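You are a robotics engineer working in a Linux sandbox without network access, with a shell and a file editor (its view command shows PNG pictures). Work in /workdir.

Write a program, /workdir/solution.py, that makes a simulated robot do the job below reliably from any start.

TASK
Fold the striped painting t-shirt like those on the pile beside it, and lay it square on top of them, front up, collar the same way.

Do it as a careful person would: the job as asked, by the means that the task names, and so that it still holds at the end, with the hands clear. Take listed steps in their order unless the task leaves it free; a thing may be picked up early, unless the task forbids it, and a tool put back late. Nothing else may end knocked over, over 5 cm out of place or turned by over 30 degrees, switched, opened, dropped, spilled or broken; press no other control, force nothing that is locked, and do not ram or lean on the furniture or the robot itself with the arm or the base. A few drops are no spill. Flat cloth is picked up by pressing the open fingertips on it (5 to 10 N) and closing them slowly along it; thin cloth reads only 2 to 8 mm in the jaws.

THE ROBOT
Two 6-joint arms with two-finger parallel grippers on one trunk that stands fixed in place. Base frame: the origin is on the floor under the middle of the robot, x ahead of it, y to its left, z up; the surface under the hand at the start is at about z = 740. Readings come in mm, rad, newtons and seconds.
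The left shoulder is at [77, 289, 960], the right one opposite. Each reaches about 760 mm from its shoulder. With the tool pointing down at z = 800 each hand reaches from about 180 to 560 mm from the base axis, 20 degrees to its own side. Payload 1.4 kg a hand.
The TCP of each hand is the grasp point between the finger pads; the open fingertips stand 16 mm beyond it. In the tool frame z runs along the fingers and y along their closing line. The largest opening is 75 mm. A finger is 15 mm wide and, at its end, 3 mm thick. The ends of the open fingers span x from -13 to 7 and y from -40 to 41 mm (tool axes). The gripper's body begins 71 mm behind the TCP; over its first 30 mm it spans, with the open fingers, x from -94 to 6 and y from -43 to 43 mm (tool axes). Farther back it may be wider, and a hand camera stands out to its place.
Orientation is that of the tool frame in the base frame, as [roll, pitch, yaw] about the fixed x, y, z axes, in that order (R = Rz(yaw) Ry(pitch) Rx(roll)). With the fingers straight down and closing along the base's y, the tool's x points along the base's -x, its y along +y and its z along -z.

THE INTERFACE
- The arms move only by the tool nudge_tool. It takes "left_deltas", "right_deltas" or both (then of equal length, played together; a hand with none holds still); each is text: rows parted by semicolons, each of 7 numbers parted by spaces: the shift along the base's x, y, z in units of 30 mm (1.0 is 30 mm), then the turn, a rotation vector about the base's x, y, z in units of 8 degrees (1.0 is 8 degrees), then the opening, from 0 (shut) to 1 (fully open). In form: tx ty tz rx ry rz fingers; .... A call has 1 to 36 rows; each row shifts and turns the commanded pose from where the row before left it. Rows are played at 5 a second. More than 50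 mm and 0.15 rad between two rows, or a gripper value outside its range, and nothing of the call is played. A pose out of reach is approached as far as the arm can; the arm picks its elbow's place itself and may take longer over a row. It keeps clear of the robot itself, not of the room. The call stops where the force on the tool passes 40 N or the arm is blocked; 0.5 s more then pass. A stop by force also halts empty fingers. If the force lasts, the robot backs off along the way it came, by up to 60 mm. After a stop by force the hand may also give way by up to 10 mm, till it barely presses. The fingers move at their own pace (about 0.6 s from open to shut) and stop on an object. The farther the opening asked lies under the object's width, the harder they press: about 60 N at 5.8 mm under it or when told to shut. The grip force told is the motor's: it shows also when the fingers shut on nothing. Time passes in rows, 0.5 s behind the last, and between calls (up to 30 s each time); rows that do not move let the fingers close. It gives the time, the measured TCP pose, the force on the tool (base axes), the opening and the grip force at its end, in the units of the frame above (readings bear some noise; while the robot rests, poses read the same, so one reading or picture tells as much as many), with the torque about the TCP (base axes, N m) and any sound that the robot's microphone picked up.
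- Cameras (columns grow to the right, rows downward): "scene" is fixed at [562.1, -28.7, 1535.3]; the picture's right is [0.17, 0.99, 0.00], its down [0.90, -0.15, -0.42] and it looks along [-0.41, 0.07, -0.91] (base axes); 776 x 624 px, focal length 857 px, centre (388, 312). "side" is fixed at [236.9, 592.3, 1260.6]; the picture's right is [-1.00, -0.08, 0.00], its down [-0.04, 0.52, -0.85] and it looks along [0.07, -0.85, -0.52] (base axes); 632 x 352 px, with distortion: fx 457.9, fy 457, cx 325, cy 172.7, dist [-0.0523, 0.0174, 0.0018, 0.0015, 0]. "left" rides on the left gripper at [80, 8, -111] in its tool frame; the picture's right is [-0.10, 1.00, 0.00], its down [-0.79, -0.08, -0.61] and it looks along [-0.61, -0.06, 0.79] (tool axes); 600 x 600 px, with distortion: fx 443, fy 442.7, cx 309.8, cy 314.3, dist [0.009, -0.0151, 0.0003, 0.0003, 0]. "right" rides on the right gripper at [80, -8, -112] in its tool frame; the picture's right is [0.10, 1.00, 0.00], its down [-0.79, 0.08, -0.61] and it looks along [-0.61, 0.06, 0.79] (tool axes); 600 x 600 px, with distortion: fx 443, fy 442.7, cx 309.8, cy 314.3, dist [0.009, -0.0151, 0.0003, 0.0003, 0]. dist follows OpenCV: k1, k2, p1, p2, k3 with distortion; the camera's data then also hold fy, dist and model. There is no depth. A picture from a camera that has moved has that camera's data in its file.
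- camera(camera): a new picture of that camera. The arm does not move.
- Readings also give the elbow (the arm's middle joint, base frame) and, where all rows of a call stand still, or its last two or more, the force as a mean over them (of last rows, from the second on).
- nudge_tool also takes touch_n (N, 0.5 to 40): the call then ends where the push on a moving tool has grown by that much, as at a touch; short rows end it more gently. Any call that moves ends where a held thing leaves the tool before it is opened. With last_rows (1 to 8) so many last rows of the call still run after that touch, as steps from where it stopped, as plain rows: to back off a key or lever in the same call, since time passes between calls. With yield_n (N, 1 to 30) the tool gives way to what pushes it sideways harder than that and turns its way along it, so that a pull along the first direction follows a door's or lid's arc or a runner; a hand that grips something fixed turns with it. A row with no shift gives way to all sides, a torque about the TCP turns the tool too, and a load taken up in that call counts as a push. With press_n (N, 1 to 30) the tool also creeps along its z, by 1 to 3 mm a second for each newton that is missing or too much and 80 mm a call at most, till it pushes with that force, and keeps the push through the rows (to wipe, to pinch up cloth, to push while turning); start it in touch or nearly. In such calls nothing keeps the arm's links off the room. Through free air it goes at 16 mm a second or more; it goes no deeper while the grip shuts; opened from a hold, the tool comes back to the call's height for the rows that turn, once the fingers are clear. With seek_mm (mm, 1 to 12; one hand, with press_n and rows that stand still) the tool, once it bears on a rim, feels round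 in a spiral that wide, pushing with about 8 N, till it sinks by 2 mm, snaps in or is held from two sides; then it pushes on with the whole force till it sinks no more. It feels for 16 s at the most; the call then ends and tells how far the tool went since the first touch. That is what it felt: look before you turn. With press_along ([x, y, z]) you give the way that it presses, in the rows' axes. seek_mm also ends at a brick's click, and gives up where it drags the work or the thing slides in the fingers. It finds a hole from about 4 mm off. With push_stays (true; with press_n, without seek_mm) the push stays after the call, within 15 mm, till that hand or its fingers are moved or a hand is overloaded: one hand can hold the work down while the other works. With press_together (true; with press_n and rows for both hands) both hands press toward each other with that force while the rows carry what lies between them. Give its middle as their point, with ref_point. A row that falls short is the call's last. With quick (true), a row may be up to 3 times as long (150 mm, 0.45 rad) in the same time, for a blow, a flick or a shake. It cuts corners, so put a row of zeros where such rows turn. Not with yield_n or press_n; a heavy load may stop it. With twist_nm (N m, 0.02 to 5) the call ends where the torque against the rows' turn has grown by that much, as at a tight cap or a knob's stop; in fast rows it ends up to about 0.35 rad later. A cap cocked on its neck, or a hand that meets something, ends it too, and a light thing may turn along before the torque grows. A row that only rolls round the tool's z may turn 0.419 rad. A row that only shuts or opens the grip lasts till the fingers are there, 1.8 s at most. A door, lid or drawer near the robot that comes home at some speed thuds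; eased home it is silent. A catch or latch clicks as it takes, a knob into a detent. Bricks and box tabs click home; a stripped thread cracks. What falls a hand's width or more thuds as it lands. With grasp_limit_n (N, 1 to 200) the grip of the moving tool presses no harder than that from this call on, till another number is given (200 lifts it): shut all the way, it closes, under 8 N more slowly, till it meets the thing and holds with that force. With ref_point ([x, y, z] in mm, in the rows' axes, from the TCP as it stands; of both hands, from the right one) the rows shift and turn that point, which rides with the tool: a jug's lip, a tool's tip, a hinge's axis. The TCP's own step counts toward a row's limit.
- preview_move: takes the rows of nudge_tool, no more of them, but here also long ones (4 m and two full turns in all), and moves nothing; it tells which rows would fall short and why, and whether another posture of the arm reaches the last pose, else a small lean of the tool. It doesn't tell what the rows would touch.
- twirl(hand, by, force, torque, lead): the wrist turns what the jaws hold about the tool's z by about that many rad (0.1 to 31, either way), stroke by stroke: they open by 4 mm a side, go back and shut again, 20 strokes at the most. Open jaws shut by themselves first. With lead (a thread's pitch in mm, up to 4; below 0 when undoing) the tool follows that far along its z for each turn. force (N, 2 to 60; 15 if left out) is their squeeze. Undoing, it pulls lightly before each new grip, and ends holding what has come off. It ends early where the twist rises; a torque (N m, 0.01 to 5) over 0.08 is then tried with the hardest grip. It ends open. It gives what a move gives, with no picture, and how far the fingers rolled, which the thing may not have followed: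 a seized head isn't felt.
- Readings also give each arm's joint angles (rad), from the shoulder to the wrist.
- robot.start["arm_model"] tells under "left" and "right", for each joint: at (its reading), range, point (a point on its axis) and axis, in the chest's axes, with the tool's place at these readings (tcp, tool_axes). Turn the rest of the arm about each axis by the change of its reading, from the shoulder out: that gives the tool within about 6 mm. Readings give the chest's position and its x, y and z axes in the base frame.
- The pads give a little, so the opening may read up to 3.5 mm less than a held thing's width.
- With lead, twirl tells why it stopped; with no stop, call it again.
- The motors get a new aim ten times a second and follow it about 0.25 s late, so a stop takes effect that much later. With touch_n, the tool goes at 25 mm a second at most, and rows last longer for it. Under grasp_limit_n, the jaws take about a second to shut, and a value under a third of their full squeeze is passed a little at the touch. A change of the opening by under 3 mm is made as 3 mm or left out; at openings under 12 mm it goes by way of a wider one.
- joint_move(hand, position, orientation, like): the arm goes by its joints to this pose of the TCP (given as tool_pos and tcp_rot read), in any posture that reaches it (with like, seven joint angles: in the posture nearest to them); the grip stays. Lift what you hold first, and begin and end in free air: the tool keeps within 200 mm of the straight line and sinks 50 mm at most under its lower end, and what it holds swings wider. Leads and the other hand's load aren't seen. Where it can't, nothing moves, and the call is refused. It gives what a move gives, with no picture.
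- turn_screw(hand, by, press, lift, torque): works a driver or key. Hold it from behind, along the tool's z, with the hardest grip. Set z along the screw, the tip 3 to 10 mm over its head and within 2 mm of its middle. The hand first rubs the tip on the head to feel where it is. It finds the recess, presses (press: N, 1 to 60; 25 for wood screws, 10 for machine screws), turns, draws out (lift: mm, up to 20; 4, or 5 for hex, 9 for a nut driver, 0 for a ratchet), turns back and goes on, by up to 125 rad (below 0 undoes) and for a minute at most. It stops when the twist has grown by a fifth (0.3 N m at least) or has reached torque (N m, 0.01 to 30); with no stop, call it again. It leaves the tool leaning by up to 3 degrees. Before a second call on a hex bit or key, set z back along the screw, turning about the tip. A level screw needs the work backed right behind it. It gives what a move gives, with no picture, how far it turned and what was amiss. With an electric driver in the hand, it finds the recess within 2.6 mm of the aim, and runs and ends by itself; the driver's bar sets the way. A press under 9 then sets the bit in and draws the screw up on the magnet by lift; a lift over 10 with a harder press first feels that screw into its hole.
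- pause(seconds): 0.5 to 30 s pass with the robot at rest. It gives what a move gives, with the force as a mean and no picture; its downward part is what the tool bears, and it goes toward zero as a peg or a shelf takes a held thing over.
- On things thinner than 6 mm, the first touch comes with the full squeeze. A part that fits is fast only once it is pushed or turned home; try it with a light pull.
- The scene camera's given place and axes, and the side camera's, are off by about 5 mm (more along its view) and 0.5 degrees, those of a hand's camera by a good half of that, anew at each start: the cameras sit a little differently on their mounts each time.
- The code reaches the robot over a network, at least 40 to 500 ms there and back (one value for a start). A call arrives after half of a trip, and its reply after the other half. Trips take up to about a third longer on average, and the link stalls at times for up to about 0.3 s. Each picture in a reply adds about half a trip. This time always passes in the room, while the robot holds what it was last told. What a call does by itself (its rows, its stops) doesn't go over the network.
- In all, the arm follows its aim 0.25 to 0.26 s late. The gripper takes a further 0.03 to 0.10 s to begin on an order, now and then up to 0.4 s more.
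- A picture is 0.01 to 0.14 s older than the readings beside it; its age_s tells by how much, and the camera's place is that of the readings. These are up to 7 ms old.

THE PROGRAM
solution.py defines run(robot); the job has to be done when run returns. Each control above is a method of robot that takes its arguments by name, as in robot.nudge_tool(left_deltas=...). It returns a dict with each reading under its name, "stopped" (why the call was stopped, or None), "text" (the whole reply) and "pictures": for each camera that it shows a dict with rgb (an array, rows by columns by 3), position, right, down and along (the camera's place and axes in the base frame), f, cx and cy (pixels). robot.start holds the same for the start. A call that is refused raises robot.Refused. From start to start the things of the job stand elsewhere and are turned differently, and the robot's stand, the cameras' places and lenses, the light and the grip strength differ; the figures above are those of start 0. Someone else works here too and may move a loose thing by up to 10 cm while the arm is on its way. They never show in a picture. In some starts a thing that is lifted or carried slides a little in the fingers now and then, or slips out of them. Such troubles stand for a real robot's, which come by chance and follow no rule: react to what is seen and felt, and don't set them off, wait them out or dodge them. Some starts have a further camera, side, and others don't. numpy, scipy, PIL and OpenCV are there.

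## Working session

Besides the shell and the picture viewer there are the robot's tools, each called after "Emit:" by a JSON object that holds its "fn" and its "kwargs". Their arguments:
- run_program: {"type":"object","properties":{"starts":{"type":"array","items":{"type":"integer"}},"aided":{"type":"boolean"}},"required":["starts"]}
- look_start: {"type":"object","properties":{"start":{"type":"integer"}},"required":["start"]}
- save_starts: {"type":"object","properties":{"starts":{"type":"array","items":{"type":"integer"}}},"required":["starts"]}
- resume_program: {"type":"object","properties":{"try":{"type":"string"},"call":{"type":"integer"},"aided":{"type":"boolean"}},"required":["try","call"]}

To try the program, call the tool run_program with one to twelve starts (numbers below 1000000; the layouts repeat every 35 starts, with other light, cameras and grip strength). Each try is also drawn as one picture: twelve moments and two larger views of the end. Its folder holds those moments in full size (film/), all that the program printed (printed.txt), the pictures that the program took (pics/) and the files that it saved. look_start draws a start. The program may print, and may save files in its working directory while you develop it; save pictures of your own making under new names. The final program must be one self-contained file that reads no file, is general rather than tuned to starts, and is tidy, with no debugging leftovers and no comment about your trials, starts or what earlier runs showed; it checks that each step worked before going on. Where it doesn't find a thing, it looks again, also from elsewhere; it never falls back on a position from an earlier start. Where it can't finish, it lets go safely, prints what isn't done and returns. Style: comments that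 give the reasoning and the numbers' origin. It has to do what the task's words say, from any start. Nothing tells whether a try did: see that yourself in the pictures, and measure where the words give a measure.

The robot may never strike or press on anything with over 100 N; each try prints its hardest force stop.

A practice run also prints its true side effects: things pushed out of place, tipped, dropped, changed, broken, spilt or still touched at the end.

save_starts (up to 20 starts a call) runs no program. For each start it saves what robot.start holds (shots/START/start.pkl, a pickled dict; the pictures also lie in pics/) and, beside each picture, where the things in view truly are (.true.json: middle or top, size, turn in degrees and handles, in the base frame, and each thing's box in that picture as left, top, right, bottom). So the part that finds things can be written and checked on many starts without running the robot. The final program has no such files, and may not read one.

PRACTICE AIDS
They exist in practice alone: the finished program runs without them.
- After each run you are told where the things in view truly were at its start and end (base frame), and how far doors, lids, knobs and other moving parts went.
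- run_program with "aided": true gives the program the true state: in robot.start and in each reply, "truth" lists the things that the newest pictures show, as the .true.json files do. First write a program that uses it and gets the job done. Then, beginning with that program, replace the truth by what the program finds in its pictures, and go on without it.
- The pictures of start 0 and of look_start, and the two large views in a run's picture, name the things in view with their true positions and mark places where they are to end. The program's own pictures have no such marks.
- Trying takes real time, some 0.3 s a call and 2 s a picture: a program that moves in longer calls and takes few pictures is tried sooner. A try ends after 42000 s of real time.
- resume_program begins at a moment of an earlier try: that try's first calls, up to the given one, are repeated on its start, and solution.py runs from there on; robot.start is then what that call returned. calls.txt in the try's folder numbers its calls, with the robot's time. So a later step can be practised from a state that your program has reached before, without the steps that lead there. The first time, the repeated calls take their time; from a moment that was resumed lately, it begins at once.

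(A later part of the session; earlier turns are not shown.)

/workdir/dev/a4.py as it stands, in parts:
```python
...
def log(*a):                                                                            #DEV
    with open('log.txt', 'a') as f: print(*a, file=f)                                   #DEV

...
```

```bash
cd /workdir && sed -n 420,900p dev/f14.py
```

```text
            if agreement(marks, filled(placed(SHIRT, found)))[1] < 0.8:
                raise Trouble("the shirt has been moved")
            arms.errors = errors
            return self.grips(found)

        # Front and back together read 3 mm; with the front alone the shirt would shear.
        spots, yaw = self.grips(pose), pose[2] + np.array([-12, 10])
        via = aim(at(spots + [[30, 70], [0, -50]], 850), yaw, 0, 0, 46)
        middle = pinch(arms, spots, (yaw, 0, 0), 46, 9, via, check, least=2.4).mean(0)
        span, first_yaw = np.hypot(*(spots[0] - spots[1])) + 2, arms.state[:, 3]

        def hold(middle, z, turned=1, pitch=0, **more):
            """The fold held taut, turned by this part of the quarter. High up, the wrists
            follow the turn only partly, and lean."""
            angle = (pose[2] + 180) * (1 - turned) + (self.frame[2] + 90) * turned
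            last_yaw = np.array([-100, -73] if turned == 1 and z < 900 else [-80, -45])
            return aim(pair(middle, z, angle, span), first_yaw * (1 - turned) + last_yaw * turned,
                       pitch, 16 * (z > 1000), push=0, step=38, **more)

        def short_of_fold(way):
            return placed((-way, span / 2), self.frame)

        # The body hangs 240 mm from the grips, which take up 23 mm, and the sleeve 340 mm.
        # Lifted clear, the sleeve swings to the near side and touches down first.
        body = HALF_SHIRT[0][1] + self.pile[4] / 2 - 23
        laying = [hold(short_of_fold(290 - way), TABLE + z)
                  for way, z in lay_down(body, 285 - body)]
        arms.move(hold(middle, 785, 0, None, rows=2), hold(middle + [0, 50], 850, 0.2),
                  hold((middle + [380, 90]) / 2, 910, 0.42),
                  hold(short_of_fold(150) - [20, 90], 970, 0.68),
                  hold(short_of_fold(302), TABLE + 345), hold(short_of_fold(327), TABLE + 352),
                  aim(), hold(short_of_fold(290), TABLE + body + 12), *laying,
                  hold(short_of_fold(0), TABLE + 22), tag='R1')
        release(arms)
        FAKE['shape'] = [(23, 386), (23, -40), (-120, -62), (-315, 47), (-262, 140), (-229, 125), (-229, 386)]   #DEV

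    def fold_second_side(self):
        """Fold the near side over by its hem corner and its cuff, to the pile's width."""
        arms = self.arms
        shape = survey(arms, self.frame, self.pile)
        # With one side in, the hem is about 250 mm wide instead of 332.
        if shape.widths()[-1] > 295:
            raise Trouble("the first side does not stay folded")
        (near, end), (far, _) = shape.corners(1)
        outermost = shape.points @ [-1, -0.25]      # slanted, to pick the cuff's upper corner
        cuff = shape.points[outermost > outermost.max() - 3].mean(0)
        edges = np.array([(near, end - 13), cuff])
        # The strip is made 5 mm narrower than the pile: it spreads when it is folded in half.
        flaps = np.array([far, shape.sides(cuff[1])[1]]) - edges[:, 0] - self.pile[4] + [4, 6]
        edges, yaw = edges @ shape.axes, shape.angle + np.array([-90, 90])
        log('    edges', edges.ravel(), 'flaps', flaps)                                   #DEV
        via = aim(at(edges + 30 * shape.across, 860), yaw, 0, 0, 44)
        grips = pinch_edge(arms, shape, edges, shape.across, (yaw, 0, 0), 7, via)
        # An edge travels twice its flap; the grips are 34 mm in, before and after. The arch
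        # is flatter than a half circle, so that it does not lift the rest.
        ways = np.maximum(2 * flaps - 68, 10)
        arch = ((0.03, 0.13), (0.25, 0.31), (0.5, 0.36), (0.78, 0.23), (1, 0))
        # A sleeve that lies turned toward the hem would pull a pleat into the shoulder. So
        # the cuff is brought to 108 mm from the collar's tips, as it is on the flat shirt.
        travel = np.c_[ways, [0, np.clip(shape.ends[0] + 108 - cuff[1], -45, 0)]] @ shape.axes
        arms.move(*[aim(at(grips + part * travel, TABLE + np.array([14, 18]) + rise * ways),
                        push=0, step=25) for part, rise in arch], tag='S3')
        release(arms)
        FAKE['shape'] = [(23, 386), (23, -40), (-69, -64), (-161, -40), (-161, 386)]     #DEV
        self.strip = survey(arms, self.frame, self.pile)
        if self.strip.widths().max() > self.pile[4] + 40:
            raise Trouble("the second side does not stay folded")

    def carry(self, poses):
        """Slide the pile with both hands. The joints' friction takes an unknown part of the
        squeeze, so each further clamp is firmer. Above 6 N it would tilt the light pile."""
        self.pile = poses[-1]
        carry_pile(self.arms, poses, self.squeeze)
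        self.squeeze = min(self.squeeze + 0.8, 6)

    def push(self, y, angle):
        """Push the pile straight to this y."""
        pile, self.pile = self.pile, np.r_[self.pile[0], y, angle, self.pile[3:]]
        push_pile(self.arms, pile, self.pile)

    def bring_pile(self, strip):
        """Set the pile in line with the strip, collar to collar, with 26 mm between them
        for the fingers."""
        arms, self.region = self.arms, strip.region
        middle = strip.sides(strip.ends.mean()).mean()
        goal = np.r_[[middle, strip.ends[0] - 26 - self.pile[3] / 2] @ strip.axes,
                     strip.angle + 90, self.pile[3:]]
        for left in range(6)[::-1]:
            pile = self.pile = find_pile(arms, self.region, self.pile)
            if self.home is None:
                self.home = pile
            # The fold goes by where the pile is seen, so it may be a little off the goal.
            off = abs(np.r_[strip.axes @ (pile - goal)[:2], pile[2] - goal[2]])
            log('    OFF', strip.axes @ (pile - goal)[:2], pile[2] - goal[2])             #DEV
            if (off < np.multiply([10, 14, 3], 1 if left > 1 else 1.8)).all():
                return
            if pile[1] < TURN_Y - 35:
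                self.push(TURN_Y, pile[2])
            else:
                clear = goal - np.r_[36 * strip.along, 0, 0, 0]    # room for its corners to swing
                self.carry([pile, clear, goal] if off[2] > 15 else [pile, goal])
        raise Trouble("the pile could not be set in line with the shirt")

    def fold_onto_pile(self):
        """Drag the strip by its shoulders till the hem lies on the pile's collar end, then
        bring the shoulders back over it. That makes the last fold in place, front up."""
        arms = self.arms
        strip, self.strip = self.strip or survey(arms, self.frame, self.pile), None
        self.bring_pile(strip)
        pile = self.pile
        # Each corner is taken along its diagonal, and only just: a deep bite leaves a crease.
        # The right hand, stretched far out, lags more and must keep off the collar's tip.
        corners = strip.corners(0)
        corners[:, 1] = corners[:, 1].mean() + np.array([0, 4])
        corners, yaw = corners @ strip.axes, np.array([-45, 42])
        angles = (strip.angle + yaw, [20, 8], 7)
        via = aim(at(corners + [[-30, 110], [0, 0]], 880), *angles, 44)
        grips = pinch_edge(arms, strip, corners, heading(strip.angle + yaw + 90).T, angles, 8, via,
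                           depth=7, extra=[0, 6], least=1.75)
        middle, span = grips.mean(0), np.hypot(*(grips[0] - grips[1])) + 10
        aside = middle @ strip.across - strip.sides(strip.ends.mean()).mean()
        length = strip.ends[1] - middle @ strip.along
        skew = -np.diff(arms.pose()[0][:, :2] @ strip.along)[0]    # the left hand's, to the hem
        log('    S4 length %.0f span %.0f aside %.0f skew %.1f' % (length, span, aside, skew))   #DEV

        def hold(middle, z, slope, angle, yaw, pitch, roll=0, step=30, askew=0, **more):
            """The cloth leaves the hands at the slope: 0 is to the left, 90 is down."""
            run, drop = (skew + askew) * heading(slope)
            tips = pair(middle, z, angle + 180, span)
            tips += np.outer([0.5, -0.5], at(run * heading(angle + 90), -drop))
            return aim(tips, np.add(angle, yaw), pitch, roll, push=0, step=step, **more)

        def over(way, z, slope, *angles, out=0, **more):
            """Over the pile, this far in from its collar end, and out from the robot. The
            upper half, 185 mm long, can go out only by turning about the fold."""
            return hold(placed((pile[3] / 2 - way, -aside - out), pile), PILE_TOP + z, slope,
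                        pile[2] - 90, *angles, askew=-out * span / 185, **more)

        # Half way, the hem is still on the table, and shows how the strip is running.
        way, z = 105, 148
        arms.move(hold(middle, 785, 30, strip.angle, yaw, None, rows=2),
                  hold(middle - 12 * strip.along, 880, 50, strip.angle, yaw, [30, 12]),
                  over(0, z, 65, yaw, [45, 16]), over(way, z, 65, yaw, [55, 16], -5), tag='pull')
        expected = np.array([pile[3] / 2 - way + trail(length, PILE_TOP + z - TABLE),
                             -strip.widths()[-1] / 2])
        late, swing = find_hem(arms, pile, expected) - expected
        # The strip is stiff in its plane: one hand ahead by 1 mm swings the hem by 2 to 3 mm.
        skew += np.clip(0.45 * swing, -15, 15)
        # The hem is to end 17 mm inside the tips of the pile's collar. The right hand pitches
        # forward, which draws its elbow back from where the left wrist comes.
        way, z = 17 + trail(length, 255) + 0.7 * late, 255
        arms.move(over(135, 185, 65, yaw, [55, 22]), over(190, 240, 65, yaw, [58, 30], 0),
                  over(way, z, 65, [-52, 42], [60, 33], step=22), tag='drag')
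        pics(arms, 'scene', 'side', 'right'); truth('drag')                              #DEV
        # An arc about the pile's other end keeps the upper half taut; slack, it would kink.
        # It bows outward, so that the loose sleeve falls inside. The grips lie 55 to 60 mm
        # below the collar's tips, and end just above the layers.
        arms.move(over(238, 205, 90, [-52, 42], [58, 32], out=8),
                  over(172, 182, 115, [-35, 42], [44, 22], -10, out=20),
                  over(127, 145, 135, [-20, 41], [30, 13], -22, out=22),
                  over(89, 100, 150, [-10, 40], [25, 12], -30, out=16),
                  over(59, 38, 170, [-10, 40], [20, 12], -30, out=1, step=22), tag='S4')
        self.region = None
        # Swept forward, the fingers lay the collar flat instead of leaving it standing.
        release(arms, 35 * heading(pile[2]))

    def check_stack(self):
        """See that the shirt keeps within the 25 mm allowed of the pile's edges."""
        arms, pile = self.arms, self.pile
        views = look_down(arms, pile[:2] + [(0, 50), (10, -25), (20, -100)])
        if DRY: return                                                                   #DEV
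        region = cloth_region(table_map(views, arms.errors, PILE_TOP + 18), pile[:2])
        points = local(GRID[region > 0], pile)
        pics(arms, 'scene', 'side'); truth('done')                                       #DEV
        log('    RESULT', points.min(0) + pile[3:] / 2, points.max(0) - pile[3:] / 2); savetop(arms, views, PILE_TOP + 20, 'done', filled(placed(FOLDED * pile[3:], pile)))   #DEV
        overhang = (abs(points) - pile[3:] / 2).max()
        if overhang > 25:
            raise Trouble("it stands out over the pile's edge by %.0f mm" % overhang)

    def return_pile(self):
        """Turn the pile back and push it to where it stood: if it can be, to within about
        half of the 50 mm and 30 degrees that are allowed."""
        arms, home = self.arms, self.home
        for left in range(6)[::-1]:
            pile = self.pile = find_pile(arms, self.region, self.pile)
            off, within_reach = abs(pile - home), pile[1] > TURN_Y - 35
            # A push squares the pile by itself, but does not mend its x.
            astray = (off[[0, 2]] > ([28, 16] if within_reach and left > 3 else [38, 22])).any()
            if not astray and off[1] < 20:
                return
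            if left and astray and within_reach:
                # Both ways of moving it drift outward, together by about a centimetre.
                self.carry([pile, np.r_[home[0] - 10, TURN_Y, home[2:]]])
            elif left:
                self.push(TURN_Y if astray else home[1], home[2])
        raise Trouble("it stays out of place")


def run(robot):
    if DRY: FAKE['pile'] = np.array([*PILE0[:2], 1, 227, 187.])                          #DEV
    log('VARIANT', {}); camera = robot.camera; robot.camera = lambda **k: note(camera(**k))   #DEV
    job = Job(robot)
    try:
        job.attempt(job.fold_first_side)
        job.attempt(job.fold_second_side)
        job.attempt(job.fold_onto_pile)
        job.attempt(job.check_stack, tries=1)
    except Trouble as trouble:
        log('FAILED', trouble)                                                           #DEV
        print("Not done: the shirt is not folded square on the pile (%s)." % trouble)
    if job.home is not None:
        try:
            job.attempt(job.return_pile, tries=2)
        except Trouble as trouble:
            log('FAILED', trouble)                                                       #DEV
            print("Not done: the pile is not put back (%s)." % trouble)
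```

```bash
cd /workdir && cat dev/s4.py
```

```text
# --------------------------------------------------------------------------------------
# Seeing: the hand cameras tell bare table from cloth
# --------------------------------------------------------------------------------------

# Half of the flat shirt's outline, as measured in pictures: (way from the hem to the
# collar, way from the middle line). Hem corner, armpit, cuff, shoulder seam, collar.
HALF_SHIRT = [(0, 166), (264, 167), (248, 205), (336, 260), (346, 252), (408, 143),
              (438, 66), (451, 54), (436, 25)]
# The same for a folded one, from its middle, in parts of its length and width.
HALF_FOLDED = [(-0.49, 0.37), (-0.44, 0.455), (-0.26, 0.485), (0.40, 0.497), (0.46, 0.35),
               (0.50, 0.275), (0.455, 0.13)]
SHIRT, FOLDED = (np.array(half + [(a, -b) for a, b in half[::-1]], float)
                 for half in (HALF_SHIRT, HALF_FOLDED))
PILE_TOP = TABLE + 42       # two folded shirts of 21 mm
PILE_RIM = TABLE + 28       # the height at which the upper one is widest

# The map of the table: cells of 2 mm over all that the hands can see.
CELL, CORNER = 2.0, np.array([130.0, -720.0])
GRID = CORNER + CELL * np.moveaxis(np.mgrid[:330, :630], 0, -1)

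# Usual sizes of a hand's errors (see Arms.errors); the wrist joints are the least exact.
ERROR_SIZES = np.r_[np.radians([0.7, 0.6, 0.6, 1.7, 1.3, 2.0]), 2.5, 2.5, 3.0, 2.5, 2.5, 2.5]


def disc(size):
    """A round brush, this many cells or pixels wide."""
    return cv2.getStructuringElement(cv2.MORPH_ELLIPSE, (size, size))


def placed(outline, pose):
    """An outline, or one point of it, laid on the table at the pose (x, y, angle)."""
    return pose[:2] + np.asarray(outline) @ np.array([heading(pose[2]), heading(pose[2] + 90)])


def local(points, pose):
    """Points of the table in the axes of a pose: the reverse of placed."""
    return (points - pose[:2]) @ np.array([heading(pose[2]), heading(pose[2] + 90)]).T


class View:
    """A picture of a hand's camera, each pixel marked cloth (1), table (-1) or unknown (0)."""

    def __init__(self, hand, picture, tcps, axes, width):
        self.hand, self.tcp, self.axes = hand, tcps[hand], axes[hand]
        joint_axes, levers = levers_of(tcps, axes)
        self.joint_axes, self.levers = joint_axes[hand], (levers - HOME_LEVERS)[hand]
        self.offset = np.array(picture["position"], float) - self.tcp
        self.frame = np.array([picture[key] for key in ("right", "down", "along")], float)
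        self.lens = (np.array([[picture["f"], 0, picture["cx"]],
                               [0, picture.get("fy", picture["f"]), picture["cy"]], [0, 0, 1.0]]),
                     np.array(picture.get("dist", [0] * 5), float))
        rgb = cv2.GaussianBlur(np.asarray(picture["rgb"])[..., :3].astype(np.float32), (0, 0), 1.2)
        light = rgb.sum(2)
        warmth = (rgb[..., 0] - rgb[..., 2]) / (light + 1)
        free = ~self.own_gripper(light.shape, width)
        # Wood has a warmth of 0.2 to 0.35, the grey cloth about 0, its stripes less. Each
        # camera has its own cast, so the limit is put half way between the two it sees.
        wood = free & (warmth > 0.16)
        wood_warmth, wood_light = ((np.median(warmth[wood]), np.median(light[wood]))
                                   if wood.sum() > 2000 else (0.27, 0.8 * np.median(light[free])))
        grey = free & (light > 0.9 * wood_light) & (warmth < wood_warmth - 0.13)
        grey_warmth = np.median(warmth[grey]) if grey.sum() > 2000 else wood_warmth - 0.26
        wood = warmth > (wood_warmth + grey_warmth) / 2
        self.blueness = grey_warmth - warmth
        # The robot is as grey as the cloth but much darker; the stripes are dark but blue.
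        cloth = ~wood & (light > np.where(self.blueness > 0.14, 0.25, 0.6) * wood_light)
        wood &= light > 0.15 * wood_light
        self.rgb = rgb                                                                   #DEV
        self.marks = (cloth.astype(np.float32) - wood) * free

    def rays(self, pixels):
        """Directions (camera axes) of an array of (column, row)."""
        flat = cv2.undistortPoints(np.float32(pixels).reshape(-1, 1, 2), *self.lens)[:, 0]
        return np.c_[flat, np.ones(len(flat))]

    def own_gripper(self, shape, width):
        """Pixels that may show the hand itself: its outline in the plane of the fingers,
        with a margin."""
        rows, columns = np.mgrid[:shape[0]:4, :shape[1]:4]
        rays = self.rays(np.dstack([columns, rows])) @ self.frame @ self.axes
        eye = self.offset @ self.axes
        _, y, z = (eye + rays * (-eye[0] / np.minimum(rays[:, :1], -0.01))).T
        finger = (z < 42) & (abs(abs(y) - width / 2 - 5) < np.interp(z, [-50, 0, 42], [38, 17, 11]))
        hidden = (finger | (z < -50)).reshape(rows.shape)
        return np.kron(hidden, np.ones((4, 4), bool))[:shape[0], :shape[1]]

    def camera(self, errors):
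        """The camera's true place and axes."""
        offsets, shift, mount = np.split(errors[self.hand], [6, 9])
        turn, tcp = spin(offsets @ self.joint_axes), self.tcp + offsets @ self.levers + shift
        return tcp + turn @ (self.offset + self.axes @ mount), self.frame @ turn.T

    def edge_rays(self):
        """Rays through some hundred pixels where cloth borders on table."""
        table = cv2.morphologyEx(np.uint8(self.marks < 0), cv2.MORPH_OPEN, disc(5))
        cloth = cv2.morphologyEx(np.uint8(self.marks > 0), cv2.MORPH_CLOSE, disc(5))
        known = cv2.erode(cv2.morphologyEx(table | cloth, cv2.MORPH_CLOSE, disc(5)), disc(9))
        rows, columns = np.nonzero(cv2.morphologyEx(table, cv2.MORPH_GRADIENT, disc(3)) & known)
        picked = np.random.default_rng(0).permutation(len(rows))[:300]
        return self.rays(np.c_[columns, rows][picked]) if len(picked) else np.zeros((0, 3))

    def on_level(self, rays, errors, z):
        """Where rays meet the level z."""
        place, frame = self.camera(errors)
        rays = rays @ frame
        return (place + rays * (z - place[2]) / np.minimum(rays[:, 2:], -0.05))[:, :2]

    def from_above(self, image, errors, z):
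        """An image of this view drawn on the map, as if all of it lay at the height z."""
        place, frame = self.camera(errors)
        x, y, depth = np.moveaxis(np.float32((at(GRID, z) - place) @ frame.T), -1, 0)
        x, y = x / np.maximum(depth, 1), y / np.maximum(depth, 1)
        (matrix, (k1, k2, *_)), radius = self.lens, x * x + y * y
        scale = np.where((depth > 1) & (radius < 1.2), 1 + radius * (k1 + radius * k2), 1e4)
        return cv2.remap(np.float32(image), np.float32(matrix[0, 2] + matrix[0, 0] * x * scale),
                         np.float32(matrix[1, 2] + matrix[1, 1] * y * scale), cv2.INTER_LINEAR)


def table_map(views, errors, z):
    """Marks of the map's cells at the height z. A cell through which a view sees the table
    is empty: that takes off what a thick edge hides. Views flatter than 45 degrees are
    inexact, so they only fill the gaps."""
    def merged(marks):
        return np.float32(np.where(marks.min(0) < -0.01, -1, marks.max(0) > 0.01))

    marks = np.array([view.from_above(view.marks, errors, z) for view in views])
    eyes = [view.camera(errors)[0] for view in views]
    steep = merged(marks * [np.linalg.norm(GRID - eye[:2], axis=2) < eye[2] - z for eye in eyes])
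    return np.where(steep != 0, steep, merged(marks))


def search(marks, outline, angles):
    """The pose at which an outline fits the map best, to about a centimetre."""
    coarse = cv2.resize(marks, None, fx=1 / 3, fy=1 / 3, interpolation=cv2.INTER_AREA)
    cell, middle = 3 * CELL, outline.mean(0)
    half = int(np.linalg.norm(outline - middle, axis=1).max() / cell) + 6
    coarse = np.pad(coarse, half)
    best = (-np.inf, None)
    for angle in angles:
        corners = placed(outline - middle, np.array([0, 0, angle])) / cell + half
        inside = cv2.fillPoly(np.zeros((2 * half + 1,) * 2, np.float32),
                              [np.int32(np.round(corners[:, ::-1]))], 1)
        # Cloth counts inside the outline, and table in a band round it.
        scores = cv2.matchTemplate(coarse, 2 * inside - cv2.dilate(inside, disc(9)), cv2.TM_CCORR)
        centre = CORNER + CELL + cell * np.array(np.unravel_index(scores.argmax(), scores.shape))
        if scores.max() > best[0]:
            best = (scores.max(), np.r_[placed(-middle, np.r_[centre, angle]), angle])
    return best[1]


def off_outline(points, outline):
    """Distance of points from an outline that runs clockwise; below 0 inside."""
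    sides = np.roll(outline, -1, 0) - outline
    away = points[:, None] - outline
    away = away - sides * np.clip(dot(away, sides) / dot(sides, sides), 0, 1)
    nearest = dot(away, away)[..., 0].argmin(1)
    away, sides = away[np.arange(len(points)), nearest], sides[nearest]
    return np.hypot(*away.T) * np.sign(sides[:, 0] * away[:, 1] - sides[:, 1] * away[:, 0])


def robust_fit(misses, guess, usual, sizes):
    """Gauss-Newton on misses(x) (mm), heeding ever less those that are far off. x is
    expected to lie within about its sizes of its usual value."""
    x = np.array(guess, float)
    for limit in (30, 20, 14, 10, 7, 5, 4, 3, 3, 3, 3):
        miss = misses(x)
        slopes = np.array([misses(x + step) - miss for step in np.diag(sizes / 200)]).T * 200
        # Neighbouring edge pixels share their errors, so each counts as 4 mm uncertain.
        weights = 1 / (1 + (miss / limit) ** 2) ** 2 / max(4, limit) ** 2
        normal = slopes.T @ (slopes * weights[:, None]) + np.eye(len(x))
        x -= sizes * np.linalg.solve(normal, slopes.T @ (weights * miss) + (x - usual) / sizes)
    return x


def fit_shirt(views, pose, errors):
    """The flat shirt's pose and both hands' errors, from its outline in all the views."""
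    rays = [view.edge_rays() for view in views]

    def misses(x):
        trial = x[3:].reshape(2, -1)
        points = [view.on_level(ray, trial, TABLE + 2) for view, ray in zip(views, rays)]
        return off_outline(np.concatenate(points), placed(SHIRT, x[:3]))

    x = robust_fit(misses, np.r_[pose, errors.ravel()], np.r_[pose, 0 * errors.ravel()],
                   np.r_[50, 50, 20, ERROR_SIZES, ERROR_SIZES])
    return x[:3], x[3:].reshape(2, -1)


def fit_pile(views, errors, guess, z):
    """Middle, angle, length and width of the pile, from the edges near a guess at these."""
    points = np.concatenate([view.on_level(view.edge_rays(), errors, z) for view in views])
    points = points[abs(off_outline(points, placed(FOLDED * guess[3:], guess))) < 30]
    return robust_fit(lambda x: off_outline(points, placed(FOLDED * x[3:], x)), guess, guess,
                      np.array([50, 50, 20, 5, 5.0]))


def filled(outline):
    """The map's cells inside an outline."""
    corners = np.int32(np.round((outline - CORNER) / CELL * 8))[:, ::-1]
    return cv2.fillPoly(np.zeros(GRID.shape[:2], np.uint8), [corners], 1, shift=3)


def agreement(marks, region):
    """In bands 6 to 16 mm inside and outside a region's edge: the share of the cells that
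    are known, and the share of these that show cloth inside and table outside. A few
    cells alone cannot outweigh what is expected."""
    inner = cv2.erode(region, disc(7)) - cv2.erode(region, disc(17))
    outer = cv2.dilate(region, disc(17)) - cv2.dilate(region, disc(7))
    votes = np.r_[marks[inner > 0], -marks[outer > 0]]
    return (votes != 0).mean(), ((votes > 0).sum() + 100) / ((votes != 0).sum() + 100)


def striped(views, errors, z, outline):
    """How blue the cloth inside an outline is, on average."""
    inside, blue, cloth = filled(outline) > 0, 0, 1
    for view in views:
        blue += view.from_above(view.blueness * (view.marks > 0), errors, z)[inside].sum()
        cloth += view.from_above(view.marks > 0, errors, z)[inside].sum()
    return blue / cloth


def cloth_region(marks, seed):
    """The piece of cloth at the seed point, without specks and with its paint spots filled."""
    cloth = cv2.morphologyEx(np.uint8(marks > 0), cv2.MORPH_CLOSE, disc(3))
    outlines = cv2.findContours(cv2.morphologyEx(cloth, cv2.MORPH_OPEN, disc(3)),
                                cv2.RETR_EXTERNAL, cv2.CHAIN_APPROX_SIMPLE)[0]
    cell = tuple(float(k) for k in (seed - CORNER)[::-1] / CELL)
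    best = max(outlines, key=lambda line: cv2.pointPolygonTest(line, cell, True), default=None)
    return cv2.drawContours(0 * cloth, [best], 0, 1, -1) if best is not None else 0 * cloth


class Shape:
    """The partly folded shirt from above. Its own axes go by the first fold, its far edge:
    across, away from the robot, and along, to the left."""

    def __init__(self, region, angle):
        self.region = region
        for _ in range(2):
            self.turn_to(angle)
            stations = np.arange(self.ends[0] + 60, self.ends[1] - 30, 8)
            far = [self.sides(along)[1] for along in stations]
            angle -= np.degrees(np.arctan(np.polyfit(stations, far, 1)[0]))
        self.turn_to(angle)

    def turn_to(self, angle):
        """Set its own axes, and its cells and its two ends in these."""
        self.angle, self.axes = angle, np.array([heading(angle), heading(angle + 90)])
        self.across, self.along = self.axes
        self.points = GRID[self.region > 0] @ self.axes.T
        self.ends = np.array([self.points[:, 1].min(), self.points[:, 1].max()])

    def sides(self, along):
        """The near and the far edge at this place along the shirt."""
        across = self.points[abs(self.points[:, 1] - along) < 12, 0]
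        return np.array([across.min(), across.max()])

    def edge(self, near, inward):
        """Where a line that runs inward through a point near the outline meets the cloth."""
        line = near + np.arange(-12, 40)[:, None] * inward
        rows, columns = np.int32(np.round((line - CORNER) / CELL)).T
        return line[self.region[rows, columns].argmax()]

    def widths(self):
        """Its width at five places from the shoulders to the hem."""
        return np.array([np.ptp(self.sides(along))
                         for along in np.linspace(self.ends[0] + 50, self.ends[1] - 25, 5)])

    def corners(self, end):
        """The near and the far corner at the right (0) or left (1) end, in its own axes.
        Corners are rounded, so the side is taken 60 mm and the end 14 mm away from them."""
        outward = 2 * end - 1
        sides = self.sides(self.ends[end] - 60 * outward)
        lines = [self.points[abs(self.points[:, 0] - x) < 5, 1] for x in sides + [14, -14]]
        return np.c_[sides, [line.max() if end else line.min() for line in lines]]
```

```bash
cd /workdir && cat dev/h12.py; python3 dev/h12.py 0 'runs/028_*' 2>&1 | head -100; grep -n -A40 'to clamp' runs/028_start316/log.txt | head -90
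```

```text
import glob,re,numpy as np,sys
num=lambda s:[float(x) for x in re.findall(r'-?\d+\.?\d*',s)]
np.set_printoptions(suppress=True,precision=0,linewidth=220)
"""first clamp of each run: per sliding leg the left hand's end angles, and tips less the goal"""
for d in sorted(sum([glob.glob(p) for p in sys.argv[2:]],[]),key=lambda d:(d[-3:],d)):
    L=open(d+'/log.txt').read().split('\n')
    cl=[k for k,l in enumerate(L) if re.match(r'(\.\.|!!) to clamp',l)]
    s4=[k for k,l in enumerate(L) if l.startswith('    S4 length')]
    k=cl[0] if sys.argv[1]=='0' else [c for c in cl if c>s4[-1]][0]
    out=[]; n=0
    for j in range(k,len(L)):
        if re.match(r'(\.\.|!!) lag',L[j]): break
        if re.match(r'(\.\.|!!) skim',L[j]):
            n+=1
            if n<=3: continue
            e=num(L[j].split('end')[1]); sp=re.search(r'spare (\d+)',L[j])[1]
            sk=num([l for l in L[j:j+8] if 'SKIM' in l][0]); o=np.array(sk[4:7])-[e[0],e[1],sk[0]]
            out.append('%s s%s lift%3.0f off%s'%(np.array(e[3:6]),sp,sk[2],o))
    print(d[5:8],d[-3:],len(cl),' | '.join(out))
028 184 2 [-139.    0.   41.] s0 lift -2 off[-2. -0. -4.] | [-110.    0.   42.] s0 lift  2 off[10. -4. 11.] | [-94.   1.  43.] s0 lift -8 off[  8. -11.  -0.]
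028 209 3 [-140.    0.   41.] s0 lift -3 off[-2. -4. -0.] | [-112.    0.   42.] s0 lift -3 off[-2. -3. -1.] | [-96.   0.  43.] s0 lift -2 off[ -5. -13.  -1.]
028 233 4 [-140.    0.   41.] s0 lift -1 off[-1.  1. -2.] | [-111.    0.   42.] s0 lift  1 off[-3. -1. -1.] | [-95.   1.  43.] s0 lift  2 off[ -7. -15.   1.]
028 238 2 [-140.    0.   41.] s0 lift -1 off[ 1.  1. -2.] | [-112.    0.   42.] s0 lift  0 off[-1. -0.  1.] | [-95.   0.  43.] s0 lift -1 off[-4. -9. -2.]
028 241 4 [-140.    0.   41.] s0 lift -0 off[-2. -0.  1.] | [-112.    0.   42.] s0 lift -1 off[-2. -2.  3.] | [-95.   0.  43.] s0 lift -4 off[-4. -9. -3.]
028 281 2 [-139.    0.   41.] s0 lift -3 off[ 1. -2. -0.] | [-110.    0.   42.] s0 lift -2 off[ 0. -0. -1.] | [-93.  -0.  43.] s0 lift -1 off[-1. -8. -0.]
028 284 2 [-140.    0.   41.] s0 lift -2 off[-4. -1. -2.] | [-112.    0.   42.] s0 lift  1 off[-4. -0.  1.] | [-95.  -0.  43.] s0 lift -1 off[-5. -9.  1.]
028 287 2 [-140.    0.   41.] s0 lift  1 off[-3.  0. -2.] | [-112.    0.   42.] s0 lift  3 off[-3. -3.  3.] | [-95.  -0.  43.] s0 lift  0 off[ -5. -11.  -2.]
028 302 4 [-141.    0.   41.] s0 lift -3 off[ 1. -7.  2.] | [-112.    0.   42.] s0 lift -6 off[-0. -0. -4.] | [-95.   0.  43.] s0 lift -2 off[ -4. -14.  -3.]
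028 305 2 [-138.    0.   41.] s0 lift -4 off[-3. -2. -2.] | [-114.    0.   42.] s0 lift -2 off[-4. -1. -1.] | [-97.   0.  43.] s0 lift -1 off[-3. -4. -2.]
028 316 7 [-140.    0.   41.] s0 lift  2 off[-4.  5. -3.] | [-111.    0.   42.] s0 lift  5 off[11. -7. 14.] | [-95.   0.  43.] s0 lift -8 off[10. -8. -2.]
028 320 2 [-141.    1.   39.] s0 lift  2 off[ 3.  1. -2.] | [-112.    0.   41.] s0 lift  3 off[3. 1. 2.] | [-94.  -3.  42.] s11 lift  1 off[-0. -5. -0.]
146:.. to clamp slack/stand/table/gap [  8.  45.  55. 174.] spare 0 of 29 end [ 321.  -87.  756. -168.    0.   40.  338. -335.  756.  -86.  -12.    0.]
147:[to clamp] rows 32 t=104.7 real 17  
148-     off [ 0.1  0.6 -0.1 -0.5 -2.6 -0.2] F [-1.5, 1.4, 3.4] [-5.0, -0.7, 2.5] w [ 0. 75.]
149-.. skim slack/stand/table/gap [ 24.  46.  55. 138.] spare 0 of 2 end [ 323. -106.  756. -168.    0.   40.  336. -316.  756.  -86.  -12.    0.]
150-[skim] rows 2 t=105.8 real 3  
151-     off [ 0.3  0.3  0.9 -2.5 -1.1 -3.7] F [-1.8, 2.8, 1.5] [1.0, -0.9, -1.2] w [ 0. 75.]
152-    SKIM want [756. 756.] lift [0. 0.] tips [ 322.9 -105.5  756.9  333.9 -317.2  752.3]
153-.. skim slack/stand/table/gap [ 26.  47.  47. 107.] spare 0 of 3 end [ 324. -125.  748. -168.    0.   40.  335. -297.  756.  -86.  -12.    0.]
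154-[skim] rows 3 t=107.1 real 4  
155-     off [ 2.5  5.8 -0.7  2.7 -4.3 -2.4] F [-2.3, 5.5, 2.3] [0.9, -2.1, 0.2] w [ 0. 75.]
156-    SKIM want [749. 752.] lift [-0.9  3.7] tips [ 326.4 -118.9  747.4  337.9 -301.5  753.3]
157-.. skim slack/stand/table/gap [26. 48. 48. 81.] spare 0 of 3 end [ 324. -125.  750. -168.    0.   40.  335. -297.  754.  -86.  -12.    0.]
158-[skim] rows 3 t=108.4 real 5  
159-     off [ 2.1  4.3 -2.1  3.  -2.8 -0.3] F [-1.7, 7.1, 3.2] [-1.9, -5.1, 2.7] w [ 0. 75.]
160-    SKIM want [749. 752.] lift [0.7 2.4] tips [ 326.  -120.4  747.6  338.2 -300.   754. ]
161-.. skim slack/stand/table/gap [31. 31. 49. 79.] spare 0 of 10 end [ 324. -137.  751. -140.    0.   41.  416. -283.  752.  -58.  -12.    0.]
162-[skim] rows 10 t=111.3 real 12  
163-     off [-3.8  5.2 -5.   3.  -1.9 -0.6] F [-3.2, 6.4, 1.2] [-1.9, -2.1, 1.3] w [ 0. 75.]
164-    SKIM want [749. 752.] lift [2.1 0.3] tips [ 320.1 -131.6  746.1  419.1 -285.   751.8]
165-.. skim slack/stand/table/gap [15. 31. 50. 23.] spare 0 of 10 end [ 335. -166.  754. -111.    0.   42.  486. -251.  753.  -29.  -12.    0.]
166-[skim] rows 10 t=114.2 real 10  
167-     off [ 10.7  -6.6   8.8 -13.8   5.3  -3. ] F [0.4, 0.7, -0.5] [-13.7, -0.6, 2.5] w [ 0. 75.]
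168-    SKIM want [749. 752.] lift [5.  0.6] tips [ 345.6 -172.7  762.8  471.8 -245.6  749.5]
169-.. skim slack/stand/table/gap [ 8. 28. 36. 16.] spare 0 of 7 end [ 357. -154.  741.  -95.    0.   43.  526. -191.  755.  -13.    1.    0.]
170-[skim] rows 7 t=116.5 real 8  
171-     off [ 10.2  -7.6   6.4 -18.4  -0.1  -6.9] F [1.7, -13.3, -3.4] [-9.1, -1.6, 1.5] w [ 0. 75.]
172-    SKIM want [749. 752.] lift [-8.  3.] tips [ 367.5 -161.6  747.4  507.9 -190.8  748.1]
173-.. lag slack/stand/table/gap [ 8. 37. 36. 27.] spare 0 of 3 end [ 347. -146.  741.  -95.    0.   43.  545. -191.  755.  -13.    5.    0.]
174-[lag] rows 3 t=117.9 real 4  
175-     off [ 15.2  -4.3   5.7 -21.3   2.7 -11. ] F [0.5, -4.6, -0.1] [3.3, 0.6, -0.6] w [ 0. 75.]
176-.. unclamp slack/stand/table/gap [ 7. 12. 37. 15.] spare 0 of 10 end [ 307. -143.  890. -100.    6.   45.  577. -202.  890.  -20.   11.   18.]
177-[unclamp] rows 10 t=121.0 real 6  
178-     off [ 4.2  3.  -6.2 -0.7  1.2 -5.5] F [0.4, 0.0, -1.3] [14.8, 1.1, 1.5] w [ 0. 75.]
179-.. aside slack/stand/table/gap [  8. 100. 202.  33.] spare 0 of 9 end [ 360.  240. 1000.  -45.    0.    0.  577. -202.  890.  -21.   11.   18.]
180-[aside] rows 9 t=123.8 real 5  
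181-     off [ 0.8  0.6  1.  -1.3  0.9 -4.6] F [-8.5, 0.7, -4.9] [-1.9, 0.5, -0.7] w [ 0. 75.]
182-.. see pile slack/stand/table/gap [  7. 236. 227. 191.] spare 0 of 15 end [ 360.  240. 1000.  -45.    0.    0.  400. -172. 1045.   95.  -11.  -16.]
183-[see pile] rows 20 t=128.5 real 9  
184-     off [ 1.2  0.4  1.2  3.5  1.4 -2.3] F [-2.5, 0.8, -1.6] [4.5, 2.9, 3.5] w [ 0. 75.]
185-.. see pile slack/stand/table/gap [  8. 236. 337. 209.] spare 0 of 3 end [ 360.  240. 1000.  -45.    0.    0.  400. -242. 1045.   94.  -17.  -14.]
186-[see pile] rows 3 t=130.1 real 3  
187-     off [ 1.2  0.4  1.2 -0.9  0.6 -2.3] F [-3.2, 0.5, -1.1] [6.2, 4.9, 4.3] w [ 0. 75.]
--
196:.. to clamp slack/stand/table/gap [ 7. 28. 66. 23.] spare 22 of 20 end [ 302. -183.  756.  -92.    7.   33.  544. -240.  756.  -14.   25.    0.]
197:[to clamp] rows 32 t=136.2 real 9  ['left hand out of reach, approached as far as the arm can: row 22 (row 22: the arm would meet the other arm; short by 12.0 mm and 0.122 rad)']
198-     CUT 14 tips [ 291.4 -180.1  890.   555.9 -243.2  876.7] w [ 0. 75.]
199:.. to clamp slack/stand/table/gap [65. 44. 69. 47.] spare 33 of 5 end [ 302. -183.  756.  -98.   16.   23.  544. -240.  756.  -13.   28.    0.]
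200:[to clamp] rows 10 t=138.9 real 5  
201-     off [-0.6 -1.6  1.2 -1.4 -0.5  2.6] F [-1.4, 4.8, 1.2] [-0.5, -0.5, 2.3] w [ 0. 75.]
202-.. skim slack/stand/table/gap [ 8. 12. 49. 15.] spare 0 of 6 end [ 321. -188.  756.  -97.   -1.   43.  526. -236.  756.  -14.   -1.    0.]
203-[skim] rows 6 t=140.9 real 3  
204-     off [ 1.  -0.  -0.5  0.3  2.2  4.6] F [-0.8, 12.9, 2.4] [7.6, 0.9, -1.9] w [ 0. 75.]
205-    SKIM want [756. 756.] lift [0. 0.] tips [ 321.7 -187.8  755.5  526.2 -233.9  760.6]
206-.. skim slack/stand/table/gap [ 8. 12. 43. 16.] spare 0 of 3 end [ 339. -192.  750.  -96.   -0.   44.  507. -232.  747.  -14.   -5.    0.]
207-[skim] rows 3 t=142.4 real 2  
208-     off [-1.5 -1.5  1.4  4.3  0.7  5.8] F [-0.3, -4.3, -0.8] [-8.7, -0.6, 1.6] w [ 0. 75.]
209-    SKIM want [749. 752.] lift [ 0.5 -4.6] tips [ 337.6 -193.6  750.9  511.7 -231.   753.1]
210-.. skim slack/stand/table/gap [ 8. 19. 34. 15.] spare 0 of 3 end [ 339. -192.  748.  -96.   -1.   48.  507. -232.  746.  -14.   -6.    0.]
211-[skim] rows 3 t=143.9 real 4  
212-     off [ 10.9  -1.3   6.2 -16.8   2.4  -0.2] F [-1.8, 5.5, 1.2] [7.9, 0.5, 0.0] w [ 0. 75.]
213-    SKIM want [749. 752.] lift [-1.4 -5.8] tips [ 350.1 -193.4  753.8  490.7 -229.4  746.1]
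214-.. skim slack/stand/table/gap [ 8. 28. 35. 16.] spare 0 of 4 end [ 357. -154.  743.  -94.    0.   43.  526. -191.  752.  -13.    1.    0.]
215-[skim] rows 4 t=145.7 real 7  
216-     off [  7.6  -7.5   5.1 -17.1   3.6  -8.8] F [-4.8, 3.1, 1.2] [-1.1, -1.2, -0.6] w [ 0. 75.]
217-    SKIM want [749. 752.] lift [-6.2  0.2] tips [ 365.  -161.5  747.9  509.2 -187.1  743.4]
218-.. lag slack/stand/table/gap [ 8. 43. 38. 25.] spare 0 of 3 end [ 350. -147.  743.  -94.    0.   43.  543. -194.  752.  -13.    5.    0.]
219-[lag] rows 3 t=147.1 real 3  
220-     off [ 14.   -3.2   4.3 -25.4   5.3  -6. ] F [0.2, -3.6, -1.0] [-2.3, -0.6, 1.2] w [ 0. 75.]
221-.. unclamp slack/stand/table/gap [ 7. 12. 39. 15.] spare 0 of 10 end [ 307. -143.  890. -100.    6.   45.  577. -202.  890.  -23.   10.   19.]
222-[unclamp] rows 10 t=150.0 real 5  
223-     off [ 0.1  1.9 -5.4  0.   1.4 -5. ] F [-1.1, 6.8, -1.6] [-8.2, -0.8, -2.5] w [ 0. 75.]
224-.. aside slack/stand/table/gap [  8. 100. 202.  34.] spare 0 of 9 end [ 360.  240. 1000.  -45.    0.    0.  577. -202.  890.  -23.   10.   19.]
225-[aside] rows 9 t=152.7 real 4  
226-     off [-2.  -3.  -3.2 -1.2  2.3 -1.9] F [-6.9, 1.3, -5.0] [0.8, 0.5, 0.5] w [ 0. 75.]
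227-.. see pile slack/stand/table/gap [  7. 236. 226. 190.] spare 0 of 15 end [ 360.  240. 1000.  -45.    0.    0.  400. -172. 1045.   95.  -12.  -16.]
228-[see pile] rows 21 t=157.7 real 10  
229-     off [-1.  -1.6 -3.5  0.9  1.2 -0.6] F [-2.3, 0.7, -1.3] [5.6, 3.3, 4.9] w [ 0. 75.]
230-.. see pile slack/stand/table/gap [  8. 236. 337. 209.] spare 0 of 3 end [ 360.  240. 1000.  -45.    0.    0.  400. -242. 1045.   94.  -17.  -14.]
231-[see pile] rows 3 t=159.2 real 4  
232-     off [-0.9 -1.7 -3.5  0.4  1.3 -1.5] F [-2.4, 0.1, -1.5] [3.8, 3.5, 4.0] w [ 0. 75.]
233-    PILE [ 424.1 -174.    78.1  244.6  174.9] meant [ 439.9 -171.9   77.8  227.8  184.9] agree 0.91 0.99 stripes [-7. 28. 67. 21.]
234-    TRUTH pile t up [ 425. -178.  776.] [-25.] [47]
235-    TRUTH pile hirt [510. 174. 747.] [523. 396. 769. 564. 382. 753. 418.  82. 746. 517.  77. 765.] [461. -17. 742.] [774.]
236-    OFF [-14.9  -5.3] 0.39002407303931363
237:.. to clamp slack/stand/table/gap [ 6. 12. 54. 13.] spare 0 of 20 end [ 304. -149.  756.  -98.    4.   41.  548. -200.  756.  -12.    6.    0.]
238:[to clamp] rows 26 t=165.7 real 12  
239-     off [-1.6 -1.5  3.  -0.9 -0.9  5. ] F [-1.7, 9.3, 1.8] [-2.8, -1.5, 1.8] w [ 0. 75.]
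240-.. skim slack/stand/table/gap [ 6. 14. 51. 15.] spare 0 of 3 end [ 323. -153.  756.  -94.   -0.   43.  529. -196.  756.  -12.    1.    0.]
241-[skim] rows 3 t=167.2 real 3  
242-     off [-1.5 -1.5  1.4  0.4 -0.9  3.5] F [-0.2, -0.9, -0.9] [1.6, 0.6, -1.1] w [ 0. 75.]
```

```bash
cd /workdir && cat dev/h13.py; ls runs | sed 's/_start.*//' | sort | uniq -c | tail -14 | tr '\n' ' '; cat > dev/h16.py <<'E'
import glob,re,numpy as np,sys
num=lambda s:[float(x) for x in re.findall(r'-?\d+\.?\d*',s)]
np.set_printoptions(suppress=True,precision=0,linewidth=250)
"""per clamp: hand distance, left z, left lift, right z, right lift after each leg"""
for d in sorted(sum([glob.glob(p) for p in sys.argv[2:]],[]),key=lambda d:(d[-3:],d)):
    try: L=open(d+'/log.txt').read().split('\n')
    except: continue
    cl=[k for k,l in enumerate(L) if re.match(r'(\.\.|!!) to clamp',l)]
    s4=[k for k,l in enumerate(L) if l.startswith('    S4 length')]
    if not cl: continue
    try: k=cl[0] if sys.argv[1]=='0' else [c for c in cl if c>s4[-1]][0]
    except: continue
    out=[]; n=0; ds=[]
    for j in range(k,len(L)):
        if re.match(r'(\.\.|!!) (lag|unclamp)',L[j]): break
        if L[j].startswith('    SKIM'):
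            n+=1
            s=num(L[j]); t=np.array(s[4:10]).reshape(2,3); dist=np.hypot(*(t[0,:2]-t[1,:2]))
            if n>=2: out.append('%3.0f L%2.0f(%+2.0f) R%2.0f(%+2.0f)'%(dist,t[0,2]-740,s[2],t[1,2]-740,s[3])); ds.append(dist)
    if len(ds)>2: print(d[5:8],d[-3:],'*' if min(ds[2:])<ds[1]-9 else ' ',' | '.join(out))
E
python3 dev/h16.py 0 'runs/02[2-8]_*'
```

```text
import glob,re,numpy as np,sys
num=lambda s:[float(x) for x in re.findall(r'-?\d+\.?\d*',s)]
np.set_printoptions(suppress=True,precision=1,linewidth=220)
R=[]
for d in sorted(sum([glob.glob(p) for p in sys.argv[1:]],[]),key=lambda d:(d[-3:],d)):
    L=open(d+'/log.txt').read().split('\n'); z=[]
    for k,l in enumerate(L):
        if l.startswith('    pinch'):
            j=[i for i in range(k,len(L)) if 'GRIP' in L[i]][0]
            if not L[j-1].strip().startswith('off'): z.append([np.nan]*2); continue
            o=num(L[j-1]); z.append([o[2],o[5]])
    z=np.array(z+[[np.nan]*2]*3)[:3]
    # worst inward slip and rise of the left hand in all sliding legs
    ev=[]; n=0; inclamp=False
    for j,l in enumerate(L):
        if re.match(r'(\.\.|!!) to clamp',l): n=0; inclamp=True
        if re.match(r'(\.\.|!!) lag',l): inclamp=False
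        if inclamp and re.match(r'(\.\.|!!) skim',l):
            n+=1
            if n<=3: continue
            e=num(l.split('end')[1]); sk=num([x for x in L[j:j+12] if 'SKIM' in x][0]); o=np.array(sk[4:7])-[e[0],e[1],sk[0]]
            a=np.radians(e[3]+82); ev.append([o[0]*np.cos(a)+o[1]*np.sin(a),o[2]])
    ev=np.array(ev) if ev else np.zeros((1,2))
    print(d[5:8],d[-3:],'L',z[:,0],'R',z[:,1],'inward max %.0f med %.0f rise %.0f'%(ev[:,0].max(),np.median(ev[:,0]),ev[:,1].max()),'legs',len(ev))
    R.append([*z[:,0],*z[:,1],ev[:,0].max(),np.median(ev[:,0]),ev[:,1].max()])
R=np.array(R); R=R[~np.isnan(R).any(1)]; print(R.mean(0),R.std(0)); np.set_printoptions(precision=2); print(np.corrcoef(R.T))
     12 015      12 016      12 017      12 018      12 019      12 020      12 021      12 022      12 023      12 024      10 025       8 026       8 027      12 028 028 184 * 178 L 8(-4) R14(+3) | 173 L 8(-3) R16(+1) | 177 L 5(-2) R14(-2) | 152 L20(+2) R 4(-5) | 149 L 9(-8) R10(+4)
024 209   177 L 8(-2) R12(+3) | 175 L 8(-2) R12(+3) | 174 L11(-1) R13(+2) | 179 L 7(-3) R13(+1) | 183 L 6(-1) R12(+0)
028 209   178 L 9(-3) R12(+2) | 175 L10(-2) R12(+2) | 175 L 9(-3) R15(+3) | 178 L 8(-3) R13(+0) | 181 L 8(-2) R12(-0)
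023 229 * 184 L 6(-2) R13(+2) | 182 L 7(+1) R13(+0) | 183 L 7(+3) R15(-1) | 185 L11(+5) R13(-3) | 152 L12(+3) R 4(-4)
023 233   176 L 9(-2) R12(+2) | 173 L 9(-2) R13(+2) | 173 L 6(-2) R14(+1) | 177 L 8(+1) R12(-0) | 181 L 9(+1) R10(-1)
024 233   176 L 9(-2) R12(+3) | 172 L 8(-2) R14(+4) | 175 L 8(-1) R14(+2) | 180 L 6(-0) R12(+0) | 170 L10(+2) R 8(-0)
028 233   175 L 8(-2) R12(+2) | 171 L 8(-2) R13(+2) | 173 L 7(-1) R14(+1) | 178 L 8(+1) R13(-0) | 183 L10(+2) R12(-1)
023 237   180 L 9(-2) R12(+2) | 177 L 9(-2) R13(+2) | 180 L 6(-2) R12(+1) | 183 L 7(+1) R12(+0) | 187 L 8(+2) R14(+0)
023 238   178 L 6(-4) R11(+2) | 172 L 8(-1) R11(+3) | 166 L16(-0) R20(+4) | 166 L 8(-7) R21(-4) | 171 L 8(-7) R20(-8)
024 238   181 L 7(-3) R11(+3) | 177 L 8(-1) R12(+3) | 172 L11(-0) R20(+3) | 170 L12(-2) R21(-4) | 172 L 7(-5) R20(-8)
028 238   179 L10(-1) R14(+3) | 176 L 9(-1) R13(+1) | 180 L 7(-1) R12(-0) | 182 L10(+0) R14(-1) | 185 L 7(-1) R 7(-3)
023 241   181 L 6(-4) R11(+3) | 178 L 7(-2) R12(+3) | 176 L11(+1) R15(+3) | 176 L10(-2) R13(-0) | 177 L 6(-3) R 4(-1)
024 241 * 182 L 7(-3) R11(+2) | 180 L 6(-0) R12(+2) | 177 L10(+3) R15(+2) | 180 L11(+2) R13(-0) | 152 L11(-0) R 5(-2)
028 241   182 L 7(-4) R12(+3) | 179 L 8(-2) R12(+2) | 178 L10(-0) R14(+2) | 179 L12(-1) R14(-0) | 179 L 6(-4) R 4(-2)
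023 280   176 L 7(-3) R13(+2) | 168 L10(-2) R13(+2) | 168 L10(-3) R13(+0) | 170 L 9(-3) R 8(-0) | 172 L 8(-3) R14(+4)
024 281   174 L10(-0) R13(+4) | 168 L11(-1) R14(+4) | 169 L10(-3) R13(+2) | 170 L 8(-4) R 8(+1) | 175 L 9(-3) R11(+4)
028 281   176 L 8(-2) R12(+3) | 168 L11(-1) R13(+3) | 171 L 9(-3) R12(+2) | 173 L 8(-2) R15(+2) | 174 L 9(-1) R 6(-1)
023 284   176 L 9(-2) R12(+1) | 170 L10(-2) R14(+2) | 169 L 8(-3) R12(-1) | 172 L 9(-3) R13(-1) | 175 L10(-3) R 5(-2)
024 284 * 178 L10(-0) R13(+2) | 175 L10(-1) R13(+1) | 176 L 8(-2) R13(+0) | 180 L 8(-1) R12(-1) | 152 L11(-0) R 8(-1)
028 284   177 L 8(-2) R13(+3) | 174 L 9(-2) R14(+2) | 174 L 7(-2) R12(+1) | 176 L10(+1) R13(+0) | 178 L10(-1) R 4(-1)
023 287   183 L 8(-2) R14(+4) | 180 L 7(-1) R13(+2) | 180 L 8(+1) R11(+1) | 179 L12(+2) R14(+2) | 183 L 7(-1) R 6(-0)
024 287 * 182 L 8(+2) R12(+7) | 180 L 8(+3) R13(+6) | 178 L 7(+4) R11(+5) | 179 L11(+6) R14(+6) | 156 L11(+4) R 5(+4)
028 287   182 L 8(-1) R12(+3) | 180 L 8(-0) R13(+2) | 178 L 7(+1) R12(+2) | 177 L12(+3) R14(+2) | 182 L 7(+0) R11(-0)
023 302   173 L10(+0) R13(+4) | 160 L16(-1) R14(+3) | 163 L16(-8) R13(+1) | 165 L18(-8) R13(+0) | 175 L18(-8) R 4(-1)
024 302   174 L 8(-1) R11(+1) | 162 L12(+0) R13(+2) | 167 L 9(-3) R13(+2) | 174 L 7(-3) R14(+1) | 170 L 7(-1) R 5(-1)
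028 302   170 L 8(-1) R12(+2) | 161 L13(+0) R13(+2) | 162 L12(-3) R13(+1) | 170 L 5(-6) R12(-0) | 177 L 6(-2) R11(-0)
028 305   178 L 9(-4) R12(+1) | 174 L 9(-4) R12(+2) | 174 L 7(-4) R15(+1) | 178 L 8(-2) R13(-1) | 179 L 7(-1) R 5(-2)
023 316 * 180 L 7(-2) R14(+3) | 177 L 8(+0) R14(+1) | 177 L 6(+2) R12(-1) | 179 L11(+4) R13(-0) | 145 L11(+2) R 4(-1)
024 316 * 181 L 7(-2) R14(+2) | 179 L 6(-0) R12(+1) | 178 L 7(+2) R13(+0) | 147 L24(+5) R 8(-0) | 143 L 8(-8) R 9(+4)
028 316 * 183 L 7(-1) R13(+4) | 180 L 8(+1) R14(+2) | 183 L 6(+2) R12(+0) | 146 L23(+5) R10(+1) | 143 L 7(-8) R 8(+3)
023 319   178 L 8(-2) R12(+1) | 175 L 7(-1) R12(+1) | 175 L 8(+0) R14(+0) | 176 L11(+2) R12(-2) | 179 L 7(-0) R 5(-2)
024 319 * 177 L10(-2) R13(+3) | 173 L 9(-2) R13(+2) | 173 L 7(-2) R13(+1) | 177 L 8(+1) R12(+0) | 151 L14(+2) R 7(-0)
024 320 * 181 L 9(+0) R12(+0) | 178 L 7(+0) R13(-0) | 177 L 7(+2) R12(-1) | 177 L11(+4) R13(-0) | 150 L15(+2) R 6(-2)
028 320   182 L10(-1) R13(+1) | 178 L 6(-1) R13(+0) | 177 L 8(+2) R 8(-1) | 177 L11(+3) R11(+3) | 178 L 9(+1) R12(+4)
023 323   173 L 9(-2) R12(-0) | 169 L10(-1) R13(+0) | 172 L 9(-2) R14(-0) | 177 L 8(-2) R13(-2) | 182 L 9(-1) R 6(-3)
024 323   175 L 9(-1) R12(+1) | 172 L 9(-1) R13(+1) | 175 L 9(-1) R13(+0) | 181 L 7(-1) R12(-1) | 172 L 9(+1) R 7(-1)
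```

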